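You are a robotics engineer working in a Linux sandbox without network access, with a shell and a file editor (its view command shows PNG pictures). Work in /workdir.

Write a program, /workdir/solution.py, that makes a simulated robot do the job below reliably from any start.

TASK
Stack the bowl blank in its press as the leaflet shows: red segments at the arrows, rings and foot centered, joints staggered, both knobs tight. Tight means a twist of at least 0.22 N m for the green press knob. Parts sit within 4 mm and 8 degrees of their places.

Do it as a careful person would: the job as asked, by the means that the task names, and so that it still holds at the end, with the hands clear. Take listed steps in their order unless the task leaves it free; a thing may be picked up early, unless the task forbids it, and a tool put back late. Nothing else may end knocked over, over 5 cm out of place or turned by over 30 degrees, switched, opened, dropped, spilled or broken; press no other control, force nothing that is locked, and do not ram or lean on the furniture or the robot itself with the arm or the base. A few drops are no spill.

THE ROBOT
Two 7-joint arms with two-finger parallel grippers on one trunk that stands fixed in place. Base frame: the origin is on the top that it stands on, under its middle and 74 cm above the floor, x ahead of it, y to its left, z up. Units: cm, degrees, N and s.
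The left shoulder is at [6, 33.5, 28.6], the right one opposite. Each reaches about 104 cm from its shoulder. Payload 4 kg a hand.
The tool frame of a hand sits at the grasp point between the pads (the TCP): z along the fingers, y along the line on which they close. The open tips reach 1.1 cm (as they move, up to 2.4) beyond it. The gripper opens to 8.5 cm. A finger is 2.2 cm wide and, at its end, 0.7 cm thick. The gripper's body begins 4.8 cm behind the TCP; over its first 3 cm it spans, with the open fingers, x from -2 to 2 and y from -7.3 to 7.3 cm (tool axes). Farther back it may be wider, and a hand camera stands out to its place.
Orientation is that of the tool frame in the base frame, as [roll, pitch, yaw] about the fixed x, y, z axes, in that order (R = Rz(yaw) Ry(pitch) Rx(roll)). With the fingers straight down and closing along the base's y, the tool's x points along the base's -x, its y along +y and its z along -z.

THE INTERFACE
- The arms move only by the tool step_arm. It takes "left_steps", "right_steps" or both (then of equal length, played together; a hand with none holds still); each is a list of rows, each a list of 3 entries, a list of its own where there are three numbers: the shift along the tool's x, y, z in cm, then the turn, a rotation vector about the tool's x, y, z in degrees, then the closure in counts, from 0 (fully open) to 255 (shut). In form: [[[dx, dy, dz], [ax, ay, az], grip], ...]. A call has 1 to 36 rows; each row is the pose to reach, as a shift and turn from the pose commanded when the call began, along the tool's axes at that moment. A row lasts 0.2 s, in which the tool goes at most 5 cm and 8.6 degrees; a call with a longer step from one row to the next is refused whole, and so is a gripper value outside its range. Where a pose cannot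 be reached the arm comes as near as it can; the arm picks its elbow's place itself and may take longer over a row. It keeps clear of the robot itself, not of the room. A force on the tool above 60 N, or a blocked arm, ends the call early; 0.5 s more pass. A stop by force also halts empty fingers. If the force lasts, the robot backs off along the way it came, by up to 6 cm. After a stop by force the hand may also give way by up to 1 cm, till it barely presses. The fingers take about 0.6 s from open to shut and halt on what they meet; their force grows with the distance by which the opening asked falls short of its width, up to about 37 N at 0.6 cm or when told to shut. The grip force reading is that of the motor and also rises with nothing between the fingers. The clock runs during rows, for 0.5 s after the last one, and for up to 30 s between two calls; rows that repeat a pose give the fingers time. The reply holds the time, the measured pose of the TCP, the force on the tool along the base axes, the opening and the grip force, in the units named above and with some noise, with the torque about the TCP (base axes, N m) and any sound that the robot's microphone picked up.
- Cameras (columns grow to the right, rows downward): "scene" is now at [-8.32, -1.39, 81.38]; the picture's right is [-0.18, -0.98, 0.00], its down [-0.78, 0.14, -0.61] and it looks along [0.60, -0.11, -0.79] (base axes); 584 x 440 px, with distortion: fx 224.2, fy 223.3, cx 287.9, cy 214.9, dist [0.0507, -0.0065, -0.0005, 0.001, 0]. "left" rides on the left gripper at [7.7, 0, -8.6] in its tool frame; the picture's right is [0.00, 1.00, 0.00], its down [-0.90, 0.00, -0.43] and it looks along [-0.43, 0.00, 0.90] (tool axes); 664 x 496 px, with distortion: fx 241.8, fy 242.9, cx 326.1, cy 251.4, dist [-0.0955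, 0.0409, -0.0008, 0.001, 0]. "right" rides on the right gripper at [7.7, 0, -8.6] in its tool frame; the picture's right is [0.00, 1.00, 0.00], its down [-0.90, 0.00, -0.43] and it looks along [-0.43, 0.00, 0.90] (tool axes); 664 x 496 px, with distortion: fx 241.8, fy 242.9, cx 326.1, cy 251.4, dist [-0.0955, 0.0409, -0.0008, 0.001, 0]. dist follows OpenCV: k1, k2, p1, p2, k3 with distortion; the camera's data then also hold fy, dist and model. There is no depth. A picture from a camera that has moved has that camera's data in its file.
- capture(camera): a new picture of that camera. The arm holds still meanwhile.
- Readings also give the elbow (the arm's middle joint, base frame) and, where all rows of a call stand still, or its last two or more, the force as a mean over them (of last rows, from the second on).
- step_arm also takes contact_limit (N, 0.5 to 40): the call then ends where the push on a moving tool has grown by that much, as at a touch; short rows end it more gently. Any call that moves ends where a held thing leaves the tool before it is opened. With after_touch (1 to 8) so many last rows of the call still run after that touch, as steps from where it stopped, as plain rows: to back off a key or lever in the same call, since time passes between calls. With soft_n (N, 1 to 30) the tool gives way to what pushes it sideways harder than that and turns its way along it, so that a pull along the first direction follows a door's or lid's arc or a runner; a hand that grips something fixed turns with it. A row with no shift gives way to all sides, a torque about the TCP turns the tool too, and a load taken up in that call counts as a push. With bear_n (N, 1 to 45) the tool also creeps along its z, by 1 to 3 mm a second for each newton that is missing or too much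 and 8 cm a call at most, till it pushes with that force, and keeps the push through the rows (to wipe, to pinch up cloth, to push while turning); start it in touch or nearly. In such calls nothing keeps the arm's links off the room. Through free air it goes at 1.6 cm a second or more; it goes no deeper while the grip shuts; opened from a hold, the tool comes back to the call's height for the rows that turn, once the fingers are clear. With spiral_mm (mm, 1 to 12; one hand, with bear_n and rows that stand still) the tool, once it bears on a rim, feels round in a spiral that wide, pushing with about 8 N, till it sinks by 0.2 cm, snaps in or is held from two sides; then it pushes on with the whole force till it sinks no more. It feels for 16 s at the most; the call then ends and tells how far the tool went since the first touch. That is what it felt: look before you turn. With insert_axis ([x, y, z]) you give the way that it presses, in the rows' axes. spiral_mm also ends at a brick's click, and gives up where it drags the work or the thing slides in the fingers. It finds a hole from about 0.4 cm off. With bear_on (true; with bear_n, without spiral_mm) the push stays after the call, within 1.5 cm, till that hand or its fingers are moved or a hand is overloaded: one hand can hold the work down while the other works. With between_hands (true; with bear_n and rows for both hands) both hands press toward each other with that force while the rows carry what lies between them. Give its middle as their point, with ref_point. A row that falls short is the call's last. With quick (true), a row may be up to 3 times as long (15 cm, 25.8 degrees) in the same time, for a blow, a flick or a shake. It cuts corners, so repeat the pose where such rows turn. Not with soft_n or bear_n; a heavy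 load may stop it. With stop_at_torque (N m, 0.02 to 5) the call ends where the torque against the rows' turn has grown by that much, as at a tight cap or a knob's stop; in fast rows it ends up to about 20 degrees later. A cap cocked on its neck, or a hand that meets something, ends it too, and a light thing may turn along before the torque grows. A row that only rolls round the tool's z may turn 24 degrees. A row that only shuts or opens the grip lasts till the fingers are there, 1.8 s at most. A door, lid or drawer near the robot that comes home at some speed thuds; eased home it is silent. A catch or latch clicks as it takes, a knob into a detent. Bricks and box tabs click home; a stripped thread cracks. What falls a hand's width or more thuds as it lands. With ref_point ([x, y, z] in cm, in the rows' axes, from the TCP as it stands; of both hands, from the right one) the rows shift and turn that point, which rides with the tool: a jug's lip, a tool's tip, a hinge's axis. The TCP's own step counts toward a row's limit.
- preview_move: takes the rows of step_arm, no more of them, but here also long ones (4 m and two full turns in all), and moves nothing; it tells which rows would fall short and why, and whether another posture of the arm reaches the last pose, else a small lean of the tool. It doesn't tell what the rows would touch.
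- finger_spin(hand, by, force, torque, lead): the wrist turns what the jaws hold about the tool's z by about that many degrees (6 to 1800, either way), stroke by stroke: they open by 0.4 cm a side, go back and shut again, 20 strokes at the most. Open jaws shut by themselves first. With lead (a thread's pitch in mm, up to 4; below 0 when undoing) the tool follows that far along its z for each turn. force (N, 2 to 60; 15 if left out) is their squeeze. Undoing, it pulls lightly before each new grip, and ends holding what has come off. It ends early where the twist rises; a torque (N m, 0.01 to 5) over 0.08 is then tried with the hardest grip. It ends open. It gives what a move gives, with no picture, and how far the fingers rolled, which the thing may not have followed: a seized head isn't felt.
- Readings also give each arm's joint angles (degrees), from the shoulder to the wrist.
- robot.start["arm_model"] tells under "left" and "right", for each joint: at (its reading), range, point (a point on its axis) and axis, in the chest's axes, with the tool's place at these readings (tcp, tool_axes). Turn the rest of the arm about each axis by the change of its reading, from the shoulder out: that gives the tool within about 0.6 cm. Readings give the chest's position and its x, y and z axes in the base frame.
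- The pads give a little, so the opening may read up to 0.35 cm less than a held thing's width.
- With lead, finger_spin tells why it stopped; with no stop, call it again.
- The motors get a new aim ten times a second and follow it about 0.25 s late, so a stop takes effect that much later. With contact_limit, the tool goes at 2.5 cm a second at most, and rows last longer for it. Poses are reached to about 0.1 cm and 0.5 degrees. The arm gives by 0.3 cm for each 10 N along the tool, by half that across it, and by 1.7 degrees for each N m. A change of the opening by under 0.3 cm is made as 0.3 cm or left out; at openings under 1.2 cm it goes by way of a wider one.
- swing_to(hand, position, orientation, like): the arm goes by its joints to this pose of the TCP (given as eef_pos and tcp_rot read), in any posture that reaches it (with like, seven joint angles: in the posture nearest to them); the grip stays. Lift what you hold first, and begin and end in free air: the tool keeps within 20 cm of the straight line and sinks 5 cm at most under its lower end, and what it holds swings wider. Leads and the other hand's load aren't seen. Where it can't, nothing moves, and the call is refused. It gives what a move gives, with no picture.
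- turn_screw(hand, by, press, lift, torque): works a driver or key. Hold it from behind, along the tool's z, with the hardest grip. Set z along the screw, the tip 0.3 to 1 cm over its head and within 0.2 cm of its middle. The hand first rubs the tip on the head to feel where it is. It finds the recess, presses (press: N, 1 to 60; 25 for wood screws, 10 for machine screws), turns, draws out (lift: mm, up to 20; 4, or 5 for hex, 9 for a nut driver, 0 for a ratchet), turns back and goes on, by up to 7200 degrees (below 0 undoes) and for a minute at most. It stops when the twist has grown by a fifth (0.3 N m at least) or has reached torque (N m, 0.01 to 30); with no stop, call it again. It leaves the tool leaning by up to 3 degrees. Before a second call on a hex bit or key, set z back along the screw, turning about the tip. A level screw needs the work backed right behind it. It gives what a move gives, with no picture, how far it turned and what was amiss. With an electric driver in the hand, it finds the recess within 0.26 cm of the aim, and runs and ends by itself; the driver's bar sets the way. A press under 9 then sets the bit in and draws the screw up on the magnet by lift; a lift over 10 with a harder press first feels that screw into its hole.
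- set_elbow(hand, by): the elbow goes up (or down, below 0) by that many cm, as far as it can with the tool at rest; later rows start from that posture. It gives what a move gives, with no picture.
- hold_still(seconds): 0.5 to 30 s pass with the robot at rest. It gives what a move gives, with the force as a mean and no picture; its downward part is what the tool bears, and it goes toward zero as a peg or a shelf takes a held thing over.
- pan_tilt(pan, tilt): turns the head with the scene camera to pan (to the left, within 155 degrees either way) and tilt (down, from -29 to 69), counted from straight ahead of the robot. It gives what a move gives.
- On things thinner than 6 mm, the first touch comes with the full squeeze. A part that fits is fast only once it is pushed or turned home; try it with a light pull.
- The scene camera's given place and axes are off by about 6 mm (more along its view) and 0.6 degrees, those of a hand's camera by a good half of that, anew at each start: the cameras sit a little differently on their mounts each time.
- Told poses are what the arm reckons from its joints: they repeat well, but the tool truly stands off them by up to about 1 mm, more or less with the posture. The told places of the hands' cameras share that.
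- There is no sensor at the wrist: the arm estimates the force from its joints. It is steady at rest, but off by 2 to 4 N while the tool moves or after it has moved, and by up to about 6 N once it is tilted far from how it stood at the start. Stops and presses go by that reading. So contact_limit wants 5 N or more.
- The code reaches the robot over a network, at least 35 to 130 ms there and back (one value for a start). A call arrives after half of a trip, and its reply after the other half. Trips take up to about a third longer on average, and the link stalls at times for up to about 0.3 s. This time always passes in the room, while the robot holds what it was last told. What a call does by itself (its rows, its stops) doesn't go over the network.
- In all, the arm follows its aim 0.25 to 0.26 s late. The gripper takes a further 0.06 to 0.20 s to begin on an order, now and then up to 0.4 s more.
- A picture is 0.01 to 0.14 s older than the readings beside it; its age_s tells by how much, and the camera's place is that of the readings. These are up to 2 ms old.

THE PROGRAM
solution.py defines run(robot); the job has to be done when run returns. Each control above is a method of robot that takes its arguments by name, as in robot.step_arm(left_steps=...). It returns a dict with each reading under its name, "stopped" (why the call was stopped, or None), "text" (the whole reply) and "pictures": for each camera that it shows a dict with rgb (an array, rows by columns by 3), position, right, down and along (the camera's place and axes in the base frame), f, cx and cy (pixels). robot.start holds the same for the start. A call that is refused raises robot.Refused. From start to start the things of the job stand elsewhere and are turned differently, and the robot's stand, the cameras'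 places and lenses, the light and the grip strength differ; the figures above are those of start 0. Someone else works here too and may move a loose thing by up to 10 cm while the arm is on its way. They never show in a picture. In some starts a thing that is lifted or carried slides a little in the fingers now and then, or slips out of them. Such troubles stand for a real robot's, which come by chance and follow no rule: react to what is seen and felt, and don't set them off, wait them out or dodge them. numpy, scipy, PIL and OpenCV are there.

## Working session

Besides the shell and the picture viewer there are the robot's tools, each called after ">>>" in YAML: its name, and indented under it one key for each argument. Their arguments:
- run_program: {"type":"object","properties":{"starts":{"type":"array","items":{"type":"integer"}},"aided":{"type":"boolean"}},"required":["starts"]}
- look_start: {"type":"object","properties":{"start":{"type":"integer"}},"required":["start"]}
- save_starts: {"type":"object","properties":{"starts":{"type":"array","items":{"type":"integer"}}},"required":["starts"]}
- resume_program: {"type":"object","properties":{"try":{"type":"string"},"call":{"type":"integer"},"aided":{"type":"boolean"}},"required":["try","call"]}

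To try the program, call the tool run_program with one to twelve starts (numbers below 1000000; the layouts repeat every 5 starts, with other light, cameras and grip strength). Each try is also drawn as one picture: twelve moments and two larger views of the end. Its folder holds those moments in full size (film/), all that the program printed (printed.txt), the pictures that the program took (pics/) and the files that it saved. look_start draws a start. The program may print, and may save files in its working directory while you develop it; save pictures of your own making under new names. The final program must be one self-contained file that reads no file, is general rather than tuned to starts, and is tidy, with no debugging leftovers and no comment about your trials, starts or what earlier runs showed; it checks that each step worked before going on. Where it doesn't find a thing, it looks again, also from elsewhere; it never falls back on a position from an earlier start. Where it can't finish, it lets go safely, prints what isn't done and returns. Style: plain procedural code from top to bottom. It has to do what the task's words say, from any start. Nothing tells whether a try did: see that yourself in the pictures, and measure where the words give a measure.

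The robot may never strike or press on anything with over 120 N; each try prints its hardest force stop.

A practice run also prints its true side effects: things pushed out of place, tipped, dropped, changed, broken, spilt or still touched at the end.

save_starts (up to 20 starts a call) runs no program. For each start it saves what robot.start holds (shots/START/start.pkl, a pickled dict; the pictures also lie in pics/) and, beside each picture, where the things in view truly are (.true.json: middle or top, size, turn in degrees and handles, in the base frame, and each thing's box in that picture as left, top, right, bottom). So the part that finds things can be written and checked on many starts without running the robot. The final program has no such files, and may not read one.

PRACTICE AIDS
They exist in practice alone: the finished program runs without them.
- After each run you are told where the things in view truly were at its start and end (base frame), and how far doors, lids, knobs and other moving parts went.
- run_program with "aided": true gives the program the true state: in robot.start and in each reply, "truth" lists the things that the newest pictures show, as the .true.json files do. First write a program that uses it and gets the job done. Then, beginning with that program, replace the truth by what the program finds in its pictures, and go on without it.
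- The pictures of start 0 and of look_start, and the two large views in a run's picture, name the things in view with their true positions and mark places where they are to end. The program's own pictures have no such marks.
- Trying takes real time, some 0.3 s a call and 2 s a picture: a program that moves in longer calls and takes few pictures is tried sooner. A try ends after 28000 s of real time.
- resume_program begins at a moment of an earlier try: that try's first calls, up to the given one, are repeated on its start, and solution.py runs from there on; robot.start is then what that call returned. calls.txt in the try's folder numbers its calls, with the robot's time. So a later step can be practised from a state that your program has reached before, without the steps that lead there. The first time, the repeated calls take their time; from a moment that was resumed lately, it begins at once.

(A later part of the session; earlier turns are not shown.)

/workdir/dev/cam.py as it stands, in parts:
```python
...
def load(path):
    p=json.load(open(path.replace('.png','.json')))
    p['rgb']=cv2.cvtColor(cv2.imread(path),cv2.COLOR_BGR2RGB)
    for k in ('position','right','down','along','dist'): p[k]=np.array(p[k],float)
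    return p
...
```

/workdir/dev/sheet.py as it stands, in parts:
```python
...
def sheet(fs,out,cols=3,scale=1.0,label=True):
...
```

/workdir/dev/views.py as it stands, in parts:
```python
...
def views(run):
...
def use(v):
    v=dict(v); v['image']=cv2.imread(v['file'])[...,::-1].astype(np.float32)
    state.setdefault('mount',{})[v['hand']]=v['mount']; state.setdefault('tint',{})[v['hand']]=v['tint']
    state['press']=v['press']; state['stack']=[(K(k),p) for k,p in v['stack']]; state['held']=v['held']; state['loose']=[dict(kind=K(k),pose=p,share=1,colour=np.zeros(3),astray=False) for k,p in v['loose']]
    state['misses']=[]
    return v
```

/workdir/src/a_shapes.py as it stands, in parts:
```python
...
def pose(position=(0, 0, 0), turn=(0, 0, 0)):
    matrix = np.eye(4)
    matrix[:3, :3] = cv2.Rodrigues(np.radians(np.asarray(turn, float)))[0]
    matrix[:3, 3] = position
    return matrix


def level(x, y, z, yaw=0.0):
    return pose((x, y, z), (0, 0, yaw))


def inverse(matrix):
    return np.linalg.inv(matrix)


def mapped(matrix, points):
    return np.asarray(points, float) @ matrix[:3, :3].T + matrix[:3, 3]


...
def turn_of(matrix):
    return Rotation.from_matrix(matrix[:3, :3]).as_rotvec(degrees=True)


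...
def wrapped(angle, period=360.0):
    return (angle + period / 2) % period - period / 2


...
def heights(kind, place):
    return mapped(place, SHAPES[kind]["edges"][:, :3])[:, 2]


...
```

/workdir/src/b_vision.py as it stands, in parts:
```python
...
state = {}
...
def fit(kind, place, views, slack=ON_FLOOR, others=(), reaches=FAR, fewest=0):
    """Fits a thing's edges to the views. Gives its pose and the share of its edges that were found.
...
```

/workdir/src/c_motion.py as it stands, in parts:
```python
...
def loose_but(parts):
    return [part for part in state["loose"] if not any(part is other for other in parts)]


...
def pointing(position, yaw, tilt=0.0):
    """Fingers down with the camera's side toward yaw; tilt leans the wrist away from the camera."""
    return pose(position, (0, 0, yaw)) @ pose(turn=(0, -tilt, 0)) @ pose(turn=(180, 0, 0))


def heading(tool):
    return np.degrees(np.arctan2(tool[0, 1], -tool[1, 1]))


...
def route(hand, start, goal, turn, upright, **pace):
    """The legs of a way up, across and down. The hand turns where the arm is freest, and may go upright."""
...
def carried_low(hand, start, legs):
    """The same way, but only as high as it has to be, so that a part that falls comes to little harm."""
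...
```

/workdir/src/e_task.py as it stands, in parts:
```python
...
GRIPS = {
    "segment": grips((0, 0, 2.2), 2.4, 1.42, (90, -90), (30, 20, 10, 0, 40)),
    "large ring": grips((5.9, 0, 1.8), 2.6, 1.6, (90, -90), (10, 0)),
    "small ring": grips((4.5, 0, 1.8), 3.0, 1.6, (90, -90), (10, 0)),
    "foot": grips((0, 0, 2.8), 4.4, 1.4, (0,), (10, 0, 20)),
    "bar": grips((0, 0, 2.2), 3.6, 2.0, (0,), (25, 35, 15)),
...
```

```bash
cd /workdir; cat dev/lg.py; grep -n "PLAN small ring" runs/023_start14/log.txt | cut -c1-200; awk '/PLAN large ring/{f=1} f' runs/023_start14/log.txt | grep -v "^\[[0-9]* [0-9]*s\]   try" | sed -e 's/ j \[[^]]*\] el [0-9.]*//' | cut -c1-250 | head -75
```

```text
import re,sys
run,a,b=sys.argv[1],int(sys.argv[2]),int(sys.argv[3])
for l in open(f'/workdir/runs/{run}/log.txt'):
    m=re.match(r'\[(\d+) ',l)
    if m and a<=int(m[1])<=b and '] look' not in l and '  try' not in l:
        l=re.sub(r' j \[.*?\] el [\d.]+','',l.rstrip()) if len(sys.argv)<5 else l.rstrip()
        l=re.sub(r' +',' ',re.sub(r' \d+s\]',']',l)).replace('the commanded pose is now the measured one','').replace('contact_limit','cl')
        print(l[:200])
744:[397 733s] PLAN small ring (55.45 25.77 0.90 | yaw -4.6 lean 0.0) (42.76 3.48 6.10 | yaw 132.8 lean 0.0) left 2 1.3 cost 0.0 0.0 further 0.0 1
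[382 713s] PLAN large ring (66.93 14.45 0.90 | yaw 15.3 lean 0.0) (42.77 3.51 4.30 | yaw 147.8 lean 0.0) left 2 1.3 cost 0.0 0.0 further 0.0 1
[382 713s]   travel left cost 0.8 turn 3 False 0 17 [ 37.  55.  29.  76. -17.  54. -85.] 
[383 719s]   move l [61.18 15.78  7.26] h75 err [-0.06  0.12 -0.06  0.22  0.04  0.16] F [ 0.2 -0.2 -0.1] w 3.95  
[384 719s] look left 4.0
[384 719s] pick large ring (66.88 14.30 0.98 | yaw 15.3 lean 0.1) 0.95 moved [-0.05 -0.15  0.08]
[385 720s]   move l [61.13 15.63  5.96] h75 err [-0.03  0.04  0.07  0.22  0.04  0.12] F [-1.  -0.6  0. ] w 3.95  
[386 721s]   move l [61.13 15.63  3.66] h75 err [ 0.03 -0.   -0.01  0.22  0.04  0.12] F [ 0.1 -1.4  0.5] w 3.95 {'contact_limit': 10} 
[387 723s]   move l [61.14 15.63  3.66] h75 err [ 0.03  0.03  0.02 -0.37 -0.03  0.05] F [-0.3 -1.5 -0.2] w 2.6  
[387 723s]   travel left cost 0.6 turn -18 False 0 18 [ 64.  36.  25. 110.  -8.  38. -95.] [ 8 13 13 16 19 19 19 19 19 19 19 19 19 19 19 16 13 10]
[388 727s]   move l [37.69  6.51  9.56] h58 err [-0.07  0.   -0.04 -0.05 -0.08  0.19] F [-0.8 -1.2 -2.3] w 2.6  
[389 727s] look left 2.6
[389 727s] held large ring (42.79 3.52 6.78 | yaw 148.1 lean 0.3) 0.99 change [-0.06 -0.03  0.02] [-0.11  0.2   0.15]
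[389 727s] press (42.75 3.47 -0.03 | yaw 42.7 lean 0.1) 0.98
[390 728s]   move l [37.63  6.51  8.03] h58 err [ 0.02  0.05  0.   -0.17 -0.24 -0.  ] F [-1.3 -0.4 -2.4] w 2.6  
[391 728s] look left 2.6
[391 728s] held large ring (42.78 3.52 5.30 | yaw 147.8 lean 0.2) 0.99 change [0.01 0.   0.01] [-0.07 -0.01  0.06]
[391 728s] press (42.76 3.46 -0.00 | yaw 42.8 lean 0.1) 0.96
[392 729s]   move l [37.64  6.5   7.55] h58 err [ 0.03  0.09 -0.02 -0.02 -0.16  0.06] F [-0.9 -0.4 -1.8] w 2.6  
[393 731s]   move l [37.64  6.5   6.93] h58 err [-0.    0.03  0.14 -0.16 -0.19  0.04] F [-1.5  0.7  3.4] w 2.6 {'contact_limit': 7} 
[393 731s] lowered: gap 0.05
[394 732s]   move l [37.64  6.5   6.93] h58 err [-0.01  0.03  0.01 -0.16 -0.19  0.04] F [-1.2 -0.1  0.9] w 3.41  
[395 733s]   move l [37.64  6.5  11.93] h58 err [-0.   -0.    0.03 -0.21 -0.27  0.02] F [-1.1  0.   0.5] w 3.41  
[396 733s] look left 3.4
[396 733s] press (42.76 3.48 -0.00 | yaw 42.8 lean 0.1) 0.97
[396 733s] sits large ring 0.99 error [-0.    0.02  0.07 -0.24 -0.09  0.13]
[396 733s] placed large ring
[397 733s] PLAN small ring (55.45 25.77 0.90 | yaw -4.6 lean 0.0) (42.76 3.48 6.10 | yaw 132.8 lean 0.0) left 2 1.3 cost 0.0 0.0 further 0.0 1
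[397 733s]   travel left cost 0.6 turn -2 False 0 15 [ 28.  41.  24. 109. -14.  28. -54.] 
[398 737s]   move l [51.65 28.2   7.23] h55 err [-0.05  0.05 -0.1   0.06  0.08  0.04] F [-1.2  0.2 -0.3] w 4.32  
[399 737s] look left 4.3
[399 737s] pick small ring (55.49 25.64 0.97 | yaw -4.8 lean 0.1) 0.98 moved [ 0.04 -0.14  0.07]
[400 738s]   move l [51.7  28.07  5.93] h55 err [-0.01 -0.01 -0.02  0.    0.    0.13] F [-1.8  0.1  0. ] w 4.32  
[401 739s]   move l [51.7  28.07  3.63] h55 err [ 0.02 -0.03 -0.03  0.    0.    0.13] F [-1.5 -1.3  0.4] w 4.32 {'contact_limit': 10} 
[402 740s]   move l [51.7  28.07  3.62] h55 err [ 0.01 -0.02 -0.04  0.    0.    0.12] F [-1.  -1.1  0.2] w 3.25  
[402 740s]   travel left cost 0.5 turn -12 False 0 16 [ 62.  34.  23. 110.  -5.  38. -81.] [ 8  8  8  8 11 15 19 19 19 19 19 19 19 19 15 11]
[403 744s]   move l [39.58  6.68 11.33] h43 err [-0.02 -0.04  0.1  -0.   -0.14 -0.18] F [-1.7 -1.1  0.9] w 3.12  
[404 744s] look left 3.1
[404 744s] slide? 0.38 0.56
[404 744s] NOTE slid small ring 0.56 [-0.31  0.13  1.56] [ 0.26 -0.27  0.04]
[404 744s] slide? 0.56 0.54
[404 744s] held small ring (42.78 3.32 7.10 | yaw 132.6 lean 0.2) 0.56 change [-0.12  0.05 -1.61] [ 0.27 -0.26  0.01]
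[404 744s] press (42.80 3.45 -0.05 | yaw 42.8 lean 0.0) 0.37
[404 744s] NOTE press again (43.55 2.11 0.01 | yaw 36.4 lean 0.1) 0.95
[405 746s]   move l [40.7   5.78 11.42] h36 err [ 0.02  0.06  0.04  0.02  0.16 -0.12] F [-2.3 -1.5 -0.8] w 3.12  
[406 746s] look left 3.1
[406 746s] slide? 0.56 0.55
[406 746s] slide? 0.56 0.59
[406 746s] held small ring (43.56 2.19 7.13 | yaw 126.4 lean 0.2) 0.56 change [ 0. -0. -0.] [ 0.02 -0.09  0.11]
[406 746s] press (43.57 2.13 -0.01 | yaw 36.4 lean 0.1) 0.94
[407 748s]   move l [40.71  5.8  10.89] h36 err [ 0.04  0.05  0.19 -0.49 -0.28  0.07] F [-2.1 -1.4  2. ] w 3.07  
[408 750s]   move l [40.71  5.8  10.07] h36 err [ 0.04  0.01  0.31 -0.83 -0.66  0.28] F [-1.5  0.6  6.2] w 3.04 {'contact_limit': 7} 
[408 750s] lowered: gap 0.08
[409 751s]   move l [40.71  5.8  10.07] h36 err [ 0.02  0.01  0.31 -0.91 -0.71  0.26] F [-1.5 -2.1  0.2] w 3.85  
[410 752s]   move l [40.71  5.8  15.07] h36 err [-0.01 -0.02  0.07 -0.41 -0.22  0.19] F [-1.2  0.3 -1. ] w 3.85  
[411 752s] look left 3.9
[411 752s] press (43.58 2.11 -0.02 | yaw 36.4 lean 0.1) 0.89
[411 752s] sits small ring 1.00 error [-0.03  0.17  0.06 -0.14 -0.11 -0.06]
[411 752s] placed small ring
[412 752s] PLAN foot (20.12 -6.69 0.90 | yaw -2.5 lean 0.0) (43.58 2.11 7.90 | yaw 36.4 lean 0.0) left 0 1.3 cost 0.0 0.0 further 0.0 1
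[412 752s]   travel left cost 0.3 turn -9 False 0 14 [  87.   39.   14.  109.    2.   35. -105.] 
[413 756s]   move l [19.97 -6.77  9.27] h28 err [-0.06  0.05 -0.09  0.18 -0.13  0.08] F [-1.4 -1.3  0.4] w 5.77  
[414 756s] look left 5.8
[414 756s] pick foot (20.12 -6.79 0.91 | yaw -2.5 lean 0.1) 0.98 moved [-0.   -0.1   0.01]
[415 757s]   move l [19.97 -6.87  7.97] h28 err [ 0.01  0.11 -0.01  0.18 -0.13  0.08] F [-1.6  0.1  1.1] w 5.77  
[416 759s]   move l [19.97 -6.87  4.67] h28 err [-0.02  0.02 -0.03  0.09 -0.18  0.06] F [-1.2 -1.   1.8] w 5.77 {'contact_limit': 10} 
[417 761s]   move l [19.97 -6.87  4.67] h28 err [-0.02  0.02 -0.02  0.08 -0.16  0.05] F [-1.2 -1.   2.3] w 4.37  
[417 761s]   travel left cost 0.3 turn 9 False 0 16 [ 57.  35.  18.  97.  -1.  47. -79.] [ 9  9  9 12 16 20 20 20 20 20 20 17 14 14 14 14]
[418 765s]   move l [43.44  2.   14.17] h36 err [ 0.01  0.08 -0.03 -0.1  -0.2  -0.03] F [-2.  -2.3  0.1] w 4.37  
[419 765s] look left 4.4
[419 765s] held foot (43.57 2.12 10.38 | yaw 36.3 lean 0.3) 1.00 change [-0.05 -0.02  0.01] [-0.01  0.12  0.  ]
[419 765s] press (43.52 2.12 -0.03 | yaw 36.4 lean 0.2) 0.84
[420 766s]   move l [43.43  2.09 12.63] h36 err [-0.01  0.    0.01 -0.11 -0.11 -0.12] F [-1.7 -1.5 -0.1] w 4.37  
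[421 766s] look left 4.4
[421 766s] held foot (43.54 2.13 8.89 | yaw 36.3 lean 0.2) 0.99 change [ 0.   -0.    0.01] [-0.    0.08 -0.  ]
[421 766s] press (43.55 2.13 -0.02 | yaw 36.4 lean 0.1) 0.81
```

```bash
cd /workdir/dev; cat views.py sheet.py; ls ../runs/023_start14 | head -30; sed -n 400,404p ../runs/023_start14/calls.txt | cut -c1-300
```

```text
from h import *
import h
def views(run):
    d=f'/workdir/runs/{run}'; out=[]
    pics=sorted(glob.glob(d+'/pics/*.png')); pics=[p for p in pics if not os.path.basename(p).startswith('000')]
    with open(d+'/views.pkl','rb') as f:
        while True:
            try: out.append(pickle.load(f))
            except EOFError: break
    for v,p in zip(out,pics): v['file']=p
    assert len(out)==len(pics),(len(out),len(pics))
    return {v['call']:v for v in out}
def K(k): return 'segment' if k.endswith(' segment') else k
def use(v):
    v=dict(v); v['image']=cv2.imread(v['file'])[...,::-1].astype(np.float32)
    state.setdefault('mount',{})[v['hand']]=v['mount']; state.setdefault('tint',{})[v['hand']]=v['tint']
    state['press']=v['press']; state['stack']=[(K(k),p) for k,p in v['stack']]; state['held']=v['held']; state['loose']=[dict(kind=K(k),pose=p,share=1,colour=np.zeros(3),astray=False) for k,p in v['loose']]
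    state['misses']=[]
    return v
import sys,cv2,numpy as np
def sheet(fs,out,cols=3,scale=1.0,label=True):
    ims=[]
    for f in fs:
        im=cv2.imread(f) if isinstance(f,str) else f
        if scale!=1: im=cv2.resize(im,None,fx=scale,fy=scale,interpolation=cv2.INTER_AREA if scale<1 else cv2.INTER_CUBIC)
        if label and isinstance(f,str): cv2.putText(im,f.split('/')[-1][:-4],(5,18),0,0.6,(0,255,255),2)
        ims.append(im)
    h=max(i.shape[0] for i in ims); w=max(i.shape[1] for i in ims)
    ims=[cv2.copyMakeBorder(i,0,h-i.shape[0],0,w-i.shape[1],0) for i in ims]
    while len(ims)%cols: ims.append(np.zeros_like(ims[0]))
    cv2.imwrite(out,np.vstack([np.hstack(ims[i:i+cols]) for i in range(0,len(ims),cols)]))
if __name__=='__main__':
    import glob
    d=sys.argv[1]; cols=int(sys.argv[2]); sc=float(sys.argv[3])
    fs=[sorted(glob.glob(f'{d}/pics/{int(a):03d}_*.png'))[0] for a in sys.argv[4:]]
    sheet(fs,'v/a.png',cols,sc)
calls.txt
film
film.png
log.txt
pics
printed.txt
solution.py
state_028.pkl
state_052.pkl
state_071.pkl
state_090.pkl
state_118.pkl
state_240.pkl
state_257.pkl
state_277.pkl
state_307.pkl
state_326.pkl
state_344.pkl
state_363.pkl
state_381.pkl
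state_396.pkl
state_411.pkl
state_426.pkl
state_441.pkl
state_527.pkl
state_614.pkl
views.pkl
400 737.9 s step_arm
401 739.4 s step_arm
402 740.4 s step_arm
403 744.3 s step_arm
404 744.3 s capture
```

```bash
cd /workdir/dev; python3 - <<'E'
from views import *
vs=views('023_start14')
sheet([vs[k]['file'] for k in (399,404,406,411)],'/workdir/v/a.png',2,1.0)
E
grep -h "small ring" -A8 ../runs/021_start2[6-9]/log.txt ../runs/023_start*/log.txt | grep -A4 "pick small" | grep "move" | grep -v contact | sed -e 's/ j \[[^]]*\] el [0-9.]*//' | awk 'NR%2==0' | cut -c1-200
```

```text
[297 623s]   move l [59.99 23.31  5.93] h-123 err [-0.04  0.05  0.03  0.17 -0.11 -0.08] F [-1.3  0.   3.4] w 4.32  
[306 647s] pick small ring (56.47 30.62 0.99 | yaw 18.3 lean 0.1) 0.95 moved [-0.07 -0.07  0.09]
[309 651s]   move l [59.72 27.5   3.62] h48 err [-0.02  0.01 -0.07 -0.21  0.18  0.  ] F [-0.6 -0.8  0.8] w 3.24  
[275 569s]   move l [52.82 28.55  5.93] h78 err [-0.02 -0.01  0.01 -0.18  0.14 -0.21] F [-0.4 -2.   2.3] w 4.32  
[272 591s] pick small ring (55.49 25.73 0.99 | yaw 25.2 lean 0.1) 0.99 moved [0.12 0.   0.09]
[275 594s]   move l [51.89 28.42  3.63] h-125 err [ 0.01 -0.02  0.05  0.14 -0.1  -0.13] F [-0.5 -1.3 -0.1] w 3.23  
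[339 624s]   move l [52.44 28.22  5.93] h-124 err [-0.   -0.   -0.04  0.08 -0.06 -0.24] F [0.9 0.7 1.2] w 4.31  
[399 737s] pick small ring (55.49 25.64 0.97 | yaw -4.8 lean 0.1) 0.98 moved [ 0.04 -0.14  0.07]
[402 740s]   move l [51.7  28.07  3.62] h55 err [ 0.01 -0.02 -0.04  0.    0.    0.12] F [-1.  -1.1  0.2] w 3.25  
[302 600s]   move l [51.65 28.18  5.93] h55 err [ 0.03 -0.03  0.   -0.08  0.06 -0.19] F [ 0.5  1.4 -0.8] w 4.32  
[293 541s] pick small ring (55.52 25.63 1.02 | yaw -4.9 lean 0.1) 0.94 moved [ 0.03 -0.07  0.12]
[296 545s]   move l [51.73 28.08  3.62] h55 err [ 0.01  0.01 -0.02 -0.05  0.1  -0.07] F [-0.3 -0.3  2.1] w 3.24  
```

View /workdir/v/a.png

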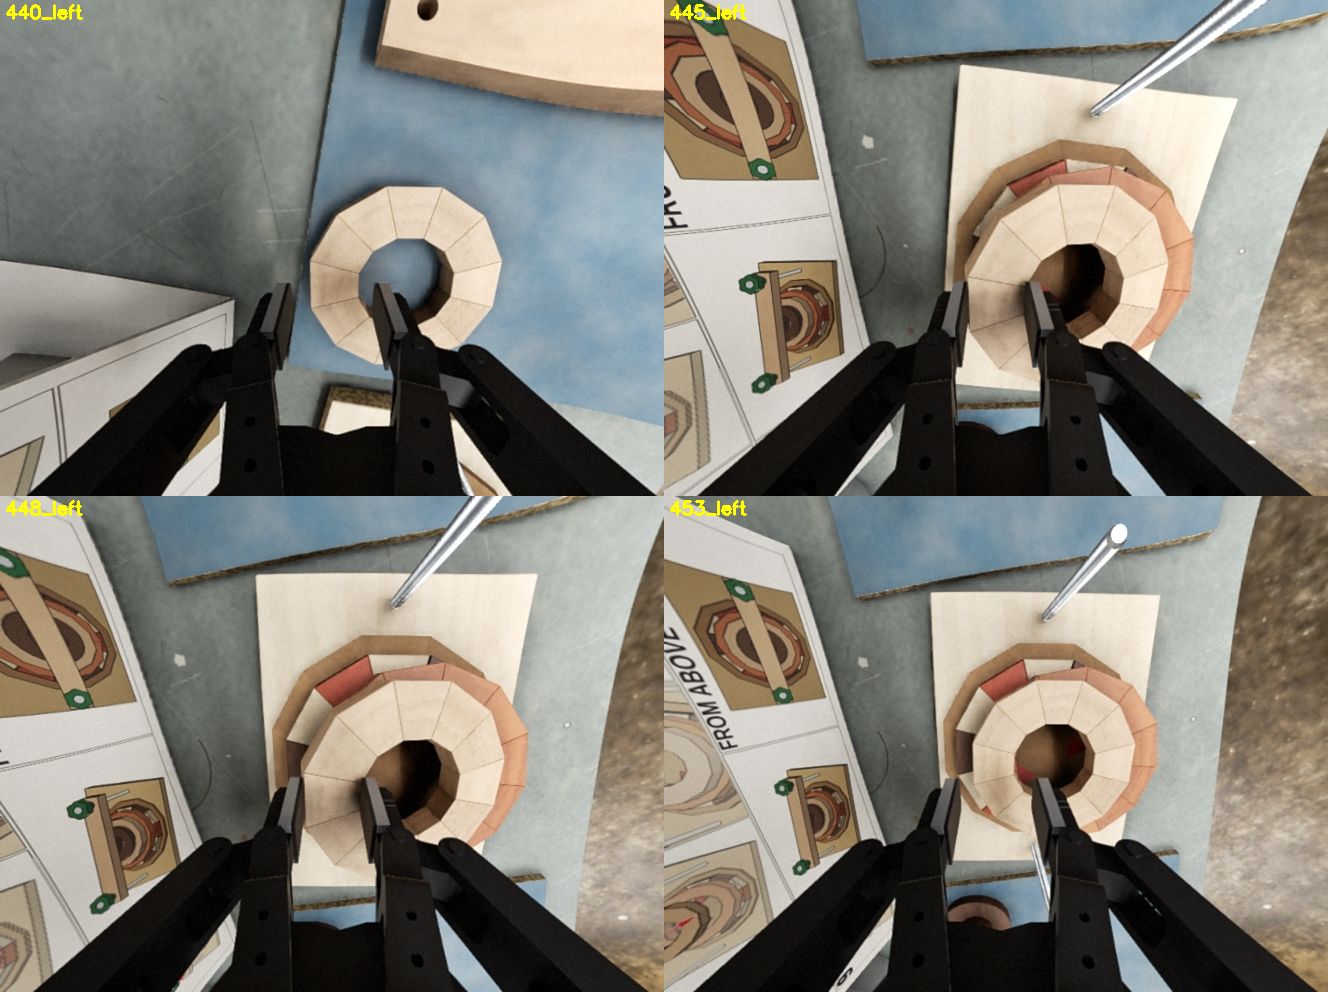

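```bash
cd /workdir/dev; python3 - <<'E'
from views import *
st=pickle.load(open('../runs/023_start14/state_396.pkl','rb')); state.update(st)
ring=[p for p in state['loose'] if p['kind']=='small ring'][0]; state['loose']=loose_but([ring])
grip=GRIPS['small ring'][2]
state['held']['left']=dict(kind='small ring',width=3.0,pose=inverse(grip['tool']))
start=pointing((51.7,28.07,3.62),55,0); 
for g in GRIPS['small ring']: print(heading(g['tool']),g['tool'][:3,3])
goal=level(42.76,3.48,6.1+2.5,132.8)@grip['tool']
start=level(55.49,25.64,0.9,145.2)@grip['tool']; print(start[:3,3],heading(start),goal[:3,3],heading(goal))
legs=route('left',start,goal,wrapped(heading(goal)-heading(start)),False)
rods=mapped(state['press'],[(-11.5,0,0),(11.5,0,0)])
for l in carried_low('left',start,legs):
    for t in l:
        p=t@state['held']['left']['pose']; print(t[:3,3],'ring',p[:3,3],np.linalg.norm(rods[:,:2]-p[:2,3],axis=1)-6.6)
    print()
E
grep -n "^\[40[23] " ../runs/023_start14/log.txt | cut -c1-260
```

```text
90.0 [ 4.5  -0.16  2.73]
90.0 [4.5  0.   2.57]
-90.0 [4.5  0.16 2.73]
-90.0 [4.5  0.   2.57]
[51.7  28.07  3.63] 55.2 [39.58  6.67 11.33] 42.800000000000004
[51.7  28.07  7.53] ring [55.49 25.64  4.8 ] [30.09  8.38]
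[51.7  28.07  7.53] ring [55.49 25.64  4.8 ] [30.09  8.38]

[51.7  28.07  7.53] ring [55.2  25.25  4.8 ] [29.61  7.92]
[51.7  28.07  7.53] ring [54.88 24.88  4.8 ] [29.12  7.48]

[51.12 27.05 11.2 ] ring [54.3  23.86  8.47] [27.96  6.35]
[50.55 26.04 14.86] ring [53.72 22.84 12.13] [26.79  5.23]
[49.97 25.02 18.53] ring [53.15 21.83 15.8 ] [25.63  4.11]
[49.97 25.02 18.53] ring [53.15 21.83 15.8 ] [25.63  4.11]
[48.24 21.96 18.53] ring [51.42 18.77 15.8 ] [22.14  0.88]
[46.51 18.9  18.53] ring [49.69 15.71 15.8 ] [18.65 -1.93]
[44.78 15.84 18.53] ring [47.95 12.65 15.8 ] [15.18 -3.08]
[43.04 12.79 18.53] ring [46.22  9.6  15.8 ] [11.72 -1.34]
[41.31  9.73 18.53] ring [44.49  6.54 15.8 ] [8.29 1.62]
[39.58  6.67 18.53] ring [42.76  3.48 15.8 ] [4.9 4.9]


[39.58  6.67 14.93] ring [42.76  3.48 12.2 ] [4.9 4.9]
[39.58  6.67 11.33] ring [42.76  3.48  8.6 ] [4.9 4.9]

751:[402 740s]   move l [51.7  28.07  3.62] h55 err [ 0.01 -0.02 -0.04  0.    0.    0.12] F [-1.  -1.1  0.2] w 3.25 j [ 29.  42.  24. 109. -14.  29. -54.] el 59.8  
752:[402 740s]   travel left cost 0.5 turn -12 False 0 16 [ 62.  34.  23. 110.  -5.  38. -81.] [ 8  8  8  8 11 15 19 19 19 19 19 19 19 19 15 11]
753:[403 744s]   move l [39.58  6.68 11.33] h43 err [-0.02 -0.04  0.1  -0.   -0.14 -0.18] F [-1.7 -1.1  0.9] w 3.12 j [ 62.  31.  23. 108.  -2.  42. -82.] el 64.6  
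```

View /workdir/runs/023_start14/film.png

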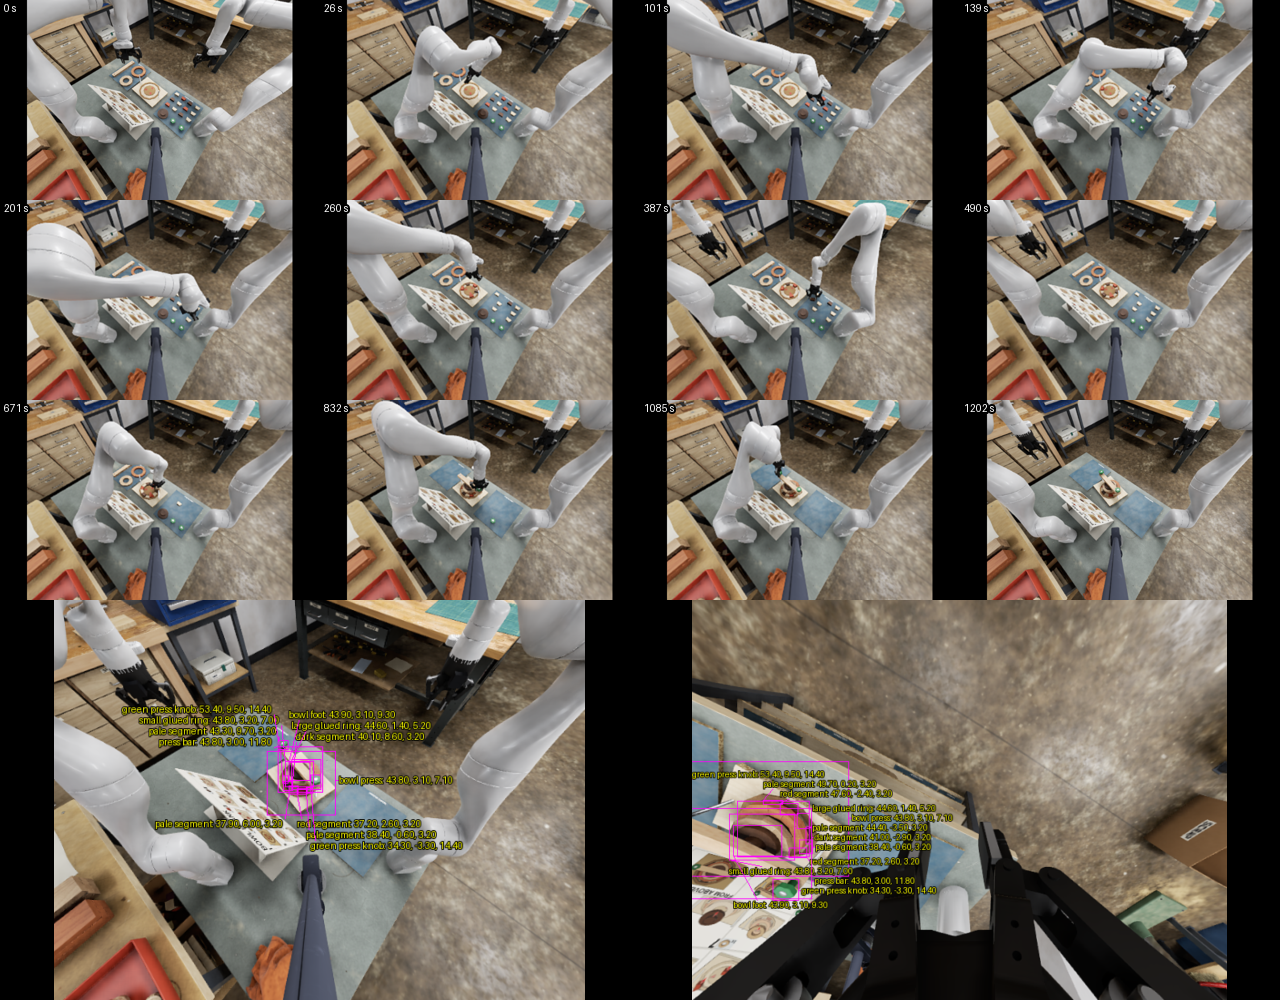

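```bash
cd /workdir/dev; python3 - <<'E'
from views import *
vs=views('023_start14')
v=use(vs[404]); tool=v['tool']; hp=inverse(GRIPS['small ring'][2]['tool'])
res=[]
for tx in (-20,-10,0,10,20):
  for ty in (-30,-20,-10,0,10,20,30):
    for z in (0,0.7):
      g=tool@pose((0,0,z),(tx,ty,0))@hp
      p,s=fit('small ring',g,[v],np.array([.5,.5,.5,8,8,8]))
      d=inverse(tool)@p@inverse(hp); res.append((s,d[:3,3],turn_of(d),heights('small ring',p).min()-heights('small ring',tool@hp).min()))
for r in sorted(res,key=lambda r:-r[0])[:4]: print(*r)
E
cd ..; python3 dev/lg.py 023_start1 380 470 | grep -v " move " | cut -c1-190 | head -90
```

```text
0.6923076923076923 [0.27 0.08 0.98] [ 9.06 -2.66  2.78] -2.620320273641899
0.6111111111111112 [0.13 0.11 0.36] [ 9.   -5.8   1.35] -2.1171300066751364
0.59375 [-0.29 -0.04  0.92] [-2.24 -0.01 -1.76] -1.0133990397333665
0.5757575757575758 [0.36 0.17 0.87] [  0.66 -14.27   2.19] -2.2815504543589684
[380] travel left cost 0.3 turn 40 False 0 10 [ 11. 38. 15. 72. -13. 51. 9.]
[384] checks bar (72.11 29.66 0.90 | yaw 136.4 lean 0.0) [0.99 1. ] [ 0.08 -0.12 5.43]
[384] found bar (72.11 29.66 0.90 | yaw 136.4 lean 0.0) 0.99 [ 0.08 -0.12 5.43]
[385] PLAN bar (72.11 29.66 0.90 | yaw 136.4 lean 0.0) (40.81 3.39 10.70 | yaw 40.6 lean 0.0) left 0 1.3 cost 0.1 0.1 further 0.0 1
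[385] travel left cost 0.4 turn -40 False 0 12 [-12. 54. -10. 80. -21. 32. 67.]
[387] pick bar (72.14 29.63 0.89 | yaw 136.4 lean 0.0) 1.00 moved [ 0.03 -0.03 -0.01]
[390] travel left cost 0.9 turn 84 True 0 34 [ 80. 36. 34. 102. 8. 47. -97.] [ 7 9 9 11 13 13 13 13 13 13 14 16 19 19 19 19 19 19 19 19 19 19 20 20 20 20 20 20 20 20 20 20 20 19]
[392] slide? 0.21 0.49
[392] NOTE slid bar 0.49 [ 0.73 -0.04 -0.65] [-0.34 0.15 0.42]
[392] slide? 0.49 0.98
[392] NOTE slid bar 0.98 [-0.26 0.02 -0.05] [-0.05 6.98 0.13]
[392] held bar (40.88 3.38 16.18 | yaw 40.3 lean 7.0) 0.98 change [ 0.07 -0.02 -0.01] [ 0.01 -6.98 -0.13]
[392] press (40.72 3.32 -0.06 | yaw 40.6 lean 0.1) 0.64
[394] held bar (40.71 3.31 14.65 | yaw 40.7 lean 0.2) 1.00 change [-0. -0. -0.] [-0.01 -0.02 0.01]
[394] press (40.62 3.25 -0.03 | yaw 40.6 lean 0.0) 0.61
[396] lowered: gap 3.48
[396] NOTE put failed bar (0, 0)
[398] held bar (40.62 3.27 14.78 | yaw 40.7 lean 0.2) 1.00 change [-0.01 -0. -0. ] [-0.03 0.02 -0. ]
[398] press (40.58 3.25 -0.03 | yaw 40.6 lean 0.0) 0.61
[400] lowered: gap 3.47
[400] NOTE put failed bar (0.1, 0)
[402] held bar (40.61 3.29 14.74 | yaw 40.7 lean 0.2) 1.00 change [-0. -0. -0.] [-0. 0.06 -0. ]
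[402] press (40.48 3.14 -0.05 | yaw 40.5 lean 0.0) 0.65
[404] lowered: gap 3.49
[404] NOTE put failed bar (-0.1, 0)
[406] held bar (40.44 3.12 14.71 | yaw 40.2 lean 0.2) 1.00 change [ 0. -0. 0.] [-0.03 -0.02 0. ]
[406] press (40.50 3.14 -0.04 | yaw 40.6 lean 0.0) 0.63
[408] lowered: gap 3.48
[408] NOTE put failed bar (0, 0.1)
[410] held bar (40.45 3.24 14.72 | yaw 40.7 lean 0.2) 1.00 change [-0. 0. -0.] [ 0. 0.03 -0.01]
[410] press (40.29 2.99 -0.03 | yaw 40.6 lean 0.0) 0.65
[412] lowered: gap 3.47
[412] NOTE put failed bar (0, -0.1)
[413] NOTE set down bar (72.14 29.63 0.90 | yaw -43.6 lean 0.0)
[413] travel left cost 0.4 turn -84 False 0 26 [ -9. 56. -12. 73. -5. 39. 50.] [19 19 19 19 19 19 19 19 19 19 19 19 19 19 19 19 19 16 13 9 8 8 8 8 8 8]
[418] travel left cost 0.1 turn 40 False 0 9 [ 5. 38. 3. 71. -3. 51. 3.]
[422] checks bar (72.20 29.39 0.90 | yaw 136.3 lean 0.0) [0.97 0.99] [ 0.08 -0.11 5.36]
[422] found bar (72.20 29.39 0.90 | yaw 136.3 lean 0.0) 0.98 [ 0.08 -0.11 5.36]
[423] PLAN bar (72.20 29.39 0.90 | yaw 136.3 lean 0.0) (40.29 2.99 10.70 | yaw 40.6 lean 0.0) left 0 1.3 cost 0.1 0.1 further 0.0 1
[423] travel left cost 0.3 turn -40 False 0 12 [-16. 56. -20. 79. -6. 30. 55.]
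[425] pick bar (72.21 29.40 0.88 | yaw 136.4 lean 0.1) 1.00 moved [ 0.01 0.01 -0.02]
[428] travel left cost 0.6 turn 84 True 0 35 [ 72. 34. 21. 102. 18. 49. -107.] [ 7 9 9 11 13 13 13 13 13 13 13 16 18 18 19 19 19 19 19 19 19 19 19 20 20 20 20 20 20 20 20 20 20 20 19]
[430] slide? 0.20 0.43
[430] NOTE slid bar 0.43 [ 0.6 0.07 -0.15] [ 0.26 0.22 -0.38]
[430] slide? 0.43 0.87
[430] NOTE slid bar 0.87 [-0.26 0.02 0.01] [-0.04 7.75 0.16]
[430] held bar (40.33 3.10 16.24 | yaw 40.1 lean 7.5) 0.87 change [ 0.14 -0.02 -0.06] [ 0.03 -7.75 -0.16]
[430] press (39.56 2.34 -0.04 | yaw 40.8 lean 0.0) 0.93
[432] held bar (39.54 2.44 14.82 | yaw 40.6 lean 0.2) 1.00 change [ 0. 0. -0.] [0. 0.03 0. ]
[432] press (39.56 2.39 -0.01 | yaw 40.7 lean 0.1) 1.00
[434] lowered: gap 0.05
[437] press (39.57 2.37 -0.05 | yaw 40.7 lean 0.0) 1.00
[437] sits bar 0.94 error [-0.02 0.05 0.03 0.03 0.13 -0.08]
[437] placed bar
[438] PLAN knob (7.57 -18.96 0.90 | yaw 44.9 lean 0.0) (30.85 -5.13 13.00 | yaw 40.7 lean 0.0) left 0 1.3 cost 4.8 0.9 further 0.0 1
[438] travel left cost 0.3 turn 4 False 0 18 [ 92. 46. 7. 91. -7. 43. -127.]
[440] pick knob (7.67 -19.06 0.95 | yaw 44.9 lean 0.0) 1.00 moved [ 0.1 -0.11 0.05]
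[443] travel left cost 0.1 turn -4 False 0 15 [ 61. 29. 7. 98. -4. 54. -94.] [ 8 8 8 8 8 8 8 8 11 14 17 17 19 19 19]
[445] slide? 0.77 0.91
[445] NOTE slid knob 0.91 [ 0.03 0.02 -0.19] [-0.2 0.38 0.09]
[445] held knob (30.91 -5.05 16.52 | yaw 40.6 lean 0.7) 0.91 change [ 0.05 -0.03 0.19] [-0.2 -0.38 -0.09]
[445] press (39.63 2.39 -0.00 | yaw 40.7 lean 0.1) 1.00
[447] held knob (30.92 -5.13 14.74 | yaw 40.5 lean 0.1) 0.91 change [-0. -0. 0.] [-0.06 -0.04 -0.12]
[447] press (39.64 2.39 -0.01 | yaw 40.6 lean 0.1) 1.00
[449] knob touch -0.34
[451] knob pull 0.01
[454] press (39.55 2.37 -0.01 | yaw 40.5 lean 0.1) 0.89
[454] knob seen (-11.52 -0.04 13.68 | yaw 19.8 lean 0.3) 0.96
```

```bash
cd /workdir; grep -n "upright" src_021/*.py | cut -c1-200; grep -h "PLAN bar" -A12 runs/02[01]_start*/log.txt runs/023_start*/log.txt | grep "travel" | cut -c1-70 | awk 'NR%2==0'
```

```text
src_021/a_shapes.py:139:    uprights = [[x, y, z, 0, 0, 1, 0, 0, 0, 0] for x, y in SEGMENT for z in (0.7, 1.1, 1.5)]
src_021/a_shapes.py:140:    return dict(edges=np.vstack([wall(SEGMENT, 0, 2.2, 0.24), uprights]), solids=[prism(SEGMENT, 0, 2.2)],
src_021/c_motion.py:131:def route(hand, start, goal, turn, upright, **pace):
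src_021/c_motion.py:132:    """The legs of a way up, across and down. The hand turns where the arm is freest, and may go upright."""
src_021/c_motion.py:136:    leaving, coming = (pointing(tool[:3, 3], heading(tool)) if upright else tool for tool in (first, last))
src_021/c_motion.py:146:    """The easiest way to the goal and on beyond it: either way round, upright or not, with a pause to lift the elbow."""
src_021/c_motion.py:148:    for upright, turn in itertools.product((False, True), (short, short - np.copysign(360, short))):
src_021/c_motion.py:149:        legs = route(hand, start, goal, turn, upright)
src_021/c_motion.py:160:            cost = max(costs) + costs[-1] + 0.005 * len(poses) + 0.4 * bool(pause) + 15 * failed.count((upright, turn > 0))
src_021/c_motion.py:161:            options.append(dict(cost=cost, turn=turn, upright=upright, poses=poses, pause=pause, end=path[-1]))
src_021/c_motion.py:253:        log("  travel", hand, "cost %.1f turn %.0f" % (way["cost"], way["turn"]), way["upright"], way["pause"], len(poses), way["end"]["joints"].round())  #D
src_021/c_motion.py:265:        failed.append((way["upright"], way["turn"] > 0))
src_021/c_motion.py:281:    legs = route(hand, state["aim"][hand], goal, way["turn"], way["upright"], stride=100, swing=90)
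src_021/e_task.py:208:    """Sets a part that lies awkwardly upright on a free spot where one as large has lain. Tells whether it tried."""
[412 964s]   travel left cost 0.8 turn -92 False 0 26 [ 17.  39. -10. 
[414 967s]   travel left cost 0.5 turn 17 False 0 4 [ 45.  18.  24. 10
[455 1054s]   travel left cost 0.4 turn 23 False 0 11 [ 35.  21.  20. 
[474 1098s]   travel left cost 0.5 turn 23 False 0 8 [ 37.  22.  22. 1
[495 1145s]   travel left cost 1.0 turn 23 False 0 10 [ 20.  21.  -1. 
[515 1190s]   travel left cost 0.5 turn -157 False 0 27 [ 11.  22. -13
[329 671s]   travel left cost 0.6 turn -95 False 0 28 [ 13.  39. -18. 
[339 691s]   travel left cost 0.6 turn 95 False 0 28 [  69.   38.   22
[307 613s]   travel left cost 0.7 turn 92 False 0 27 [  63.   35.   12
[313 645s]   travel left cost 0.6 turn -92 False 0 27 [ 11.  41. -21. 
[371 667s]   travel left cost 0.9 turn -95 True 0 35 [  4.  42. -34.  
[372 677s]   travel left cost 0.8 turn -1 False 0 1 [  3.  43. -36.  9
[390 708s]   travel left cost 0.9 turn 84 True 0 34 [ 80.  36.  34. 10
[428 762s]   travel left cost 0.6 turn 84 True 0 35 [  72.   34.   21.
[432 782s]   travel left cost 0.6 turn 81 True 0 32 [  68.   36.   20.
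[334 644s]   travel left cost 0.7 turn 88 False 0 28 [  72.   36.   26
[326 584s]   travel left cost 0.6 turn 88 True 0 33 [  69.   36.   22.
```

```bash
cd /workdir; grep -n "NOTE" runs/023_start1/log.txt | cut -c1-100 | head -8; python3 dev/lg.py 023_start1 29 62 | cut -c1-170 | grep -v "checks\|found" | head -60
```

```text
89:[34 96s] NOTE not there segment (22.75 -25.64 0.90 | yaw 135.4 lean 0.0)
168:[82 162s] NOTE grasp failed segment  3.32
186:[94 182s] NOTE grasp failed segment  3.32
201:[104 201s] NOTE move aside segment (21.74 -22.74 0.90 | yaw 137.6 lean 0.0) 4 [(0, 0, -1)] True
209:[109 216s] NOTE set down segment (27.66 -11.50 0.90 | yaw -164.3 lean 0.0)
495:[268 526s] NOTE put failed segment (0, 0)
505:[274 532s] NOTE put failed segment (0.1, 0)
675:[372 677s] NOTE travel short left cost 0.9 
[29] move r [ 50.69 -45.43 34. ] h1 err [-0.03 0. 0.03 -0.11 0.3 -0.24] F [-0.6 -0.5 0.8] w 8.51
[30] move r [ 50.69 -45.43 34. ] h-15 err [ 0. 0.01 0.06 -0.08 -0.29 -0.1 ] F [-0.2 0. 0.2] w 8.51
[31] PLAN segment (22.75 -25.64 0.90 | yaw 135.4 lean 0.0) (34.38 2.16 2.07 | yaw -168.4 lean 0.0) left 1 1.3 cost 0.3 1.2 further 2.5 2
[31] travel left cost 0.8 turn -150 True 0 44 [ 49. 56. -29. 80. 7. 41. 65.]
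[32] move l [ 25.88 -18.24 21.4 ] h-135 err [ 0.09 -0.09 0.06 0.35 -0.07 0.01] F [1.5 0.1 0.2] w 3.76
[33] move l [ 23.07 -25.32 8.33] h-135 err [ 0. -0.1 0.08 -0.21 0.21 -0.19] F [0.6 0. 1.4] w 3.76
[34] pick segment (22.65 -25.69 0.89 | yaw 137.1 lean 0.0) 0.39 moved [-0.1 -0.05 -0.01]
[34] NOTE not there segment (22.75 -25.64 0.90 | yaw 135.4 lean 0.0)
[35] travel left cost 0.5 turn 30 False 0 8 [ 56. 36. -21. 79. 2. 50. 32.]
[36] move l [ 22.75 -25.64 22. ] h-104 err [ 0.07 -0.01 0.13 -0.29 0.07 0.26] F [ 0.7 -0.8 1. ] w 3.76
[38] move l [ 16.94 -24.15 22. ] h-104 err [ 0.05 -0.03 0.04 -0.19 0.05 0.26] F [ 2.3 -0.8 2.6] w 3.76
[40] PLAN segment (27.66 -11.50 0.90 | yaw 135.7 lean 0.0) (34.38 2.16 2.07 | yaw -168.4 lean 0.0) left 2 1.3 cost 0.1 1.5 further 1.0 1
[40] travel left cost 0.5 turn -30 False 0 13 [ 43. 46. -24. 99. 12. 36. 66.]
[41] move l [ 27.81 -11.36 8.25] h-134 err [ 0.04 -0.08 0.06 -0. -0. -0.02] F [ 0.7 -1.3 1.9] w 3.76
[42] pick segment (27.76 -11.37 0.92 | yaw 136.2 lean 0.1) 0.98 moved [0.1 0.13 0.02]
[43] move l [ 27.9 -11.23 6.95] h-134 err [ 0.06 -0.06 0.04 -0. -0. 0.04] F [1. 0.4 1.8] w 3.76
[44] move l [ 27.9 -11.23 4.25] h-134 err [ 0.12 -0. -0.01 -0. -0. 0.04] F [-0.6 -1.2 2.1] w 3.76 {'cl': 10}
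[45] move l [ 27.92 -11.23 4.25] h-134 err [ 0.1 -0. -0.02 -0. -0. 0.04] F [-0.6 -1.2 2.2] w 2.4
[45] travel left cost 0.4 turn 55 False 0 18 [ 37. 33. -9. 120. -3. 19. 38.] [ 8 11 11 11 12 12 14 14 14 15 19 19 19 19 19 16 13 10]
[46] move l [34.34 2.36 9.72] h-78 err [-0.04 -0.01 0.03 0.02 -0.1 -0.24] F [0.7 0.6 0. ] w 2.4
[47] held segment (34.33 2.12 6.40 | yaw -168.8 lean 0.3) 1.00 change [0.03 0.04 0. ] [-0.06 -0.01 -0.16]
[47] press (40.79 3.52 0.04 | yaw 41.6 lean 0.0) 0.89
[48] move l [34.31 2.44 8.29] h-78 err [ 0.03 -0.01 0.03 0.06 -0.1 0.09] F [0.7 0.5 1.8] w 2.4
[49] held segment (34.37 2.20 4.97 | yaw -168.5 lean 0.3) 1.00 change [-0.01 -0. 0. ] [-0.05 -0.03 -0.13]
[49] press (40.81 3.52 0.05 | yaw 41.5 lean 0.1) 0.89
[50] move l [33.96 2.37 8.09] h-78 err [-0. -0.03 -0.02 0.06 -0.11 0.03] F [ 2.5 -0.5 0.8] w 2.4
[51] move l [33.96 2.37 6.39] h-78 err [ 0.03 -0.01 -0.03 0.04 -0.01 0.01] F [0.4 0.3 1.2] w 2.4 {'cl': 7}
[52] move l [34.31 2.44 6.39] h-78 err [ 0.07 -0. -0.03 0.04 -0.01 0.01] F [0.5 0.4 0.2] w 2.4
[53] move l [34.31 2.44 5.37] h-78 err [ 0.04 -0.07 0.07 0.04 -0.01 0.01] F [ 0.1 -0.4 3. ] w 2.4 {'cl': 7}
[53] lowered: gap -0.05
[54] move l [34.31 2.44 5.37] h-78 err [ 0.02 -0.04 0.04 0.04 -0.01 0.01] F [0.1 0.6 1.9] w 3.28
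[55] move l [34.31 2.44 10.37] h-78 err [ 0.03 0.01 0.07 -0.04 -0.13 0.03] F [1.4 0. 0. ] w 3.28
[56] press (40.82 3.52 0.02 | yaw 41.6 lean 0.1) 0.91
[56] sits segment 0.87 error [ 0.06 -0.05 -0.06 -0.06 0.15 -0.02]
[56] placed segment
[57] PLAN segment (32.31 -25.45 0.90 | yaw -47.1 lean 0.0) (45.20 -1.42 2.10 | yaw -48.4 lean 0.0) left 5 1.3 cost 0.3 0.1 further 0.0 1
[57] travel left cost 1.2 turn -59 True 25 28 [ 46. 59. -10. 69. -27. 53. 102.]
[58] move l [ 32.82 -24.97 20. ] h-137 err [ 0.06 0.02 -0.01 -0.06 -0.19 0.22] F [ 0. -2. 1.3] w 3.81
[59] elbow left 2.3 [ 45. 48. -13. 61. -21. 69. 91.] meant [ 49. 48. -5. 61. -28. 70. 94.]
[60] move l [ 32.82 -24.97 8.32] h-137 err [ 0.05 -0.04 0.03 -0.13 0.01 0.17] F [-0.2 -0.7 0.2] w 3.81
[61] pick segment (32.37 -25.43 0.87 | yaw -46.4 lean 0.0) 1.00 moved [ 0.07 0.03 -0.03]
[62] move l [ 32.88 -24.94 7.02] h-136 err [ 0.02 -0. -0.01 -0.13 -0.12 0.03] F [-0.4 -1.8 1.6] w 3.81
```

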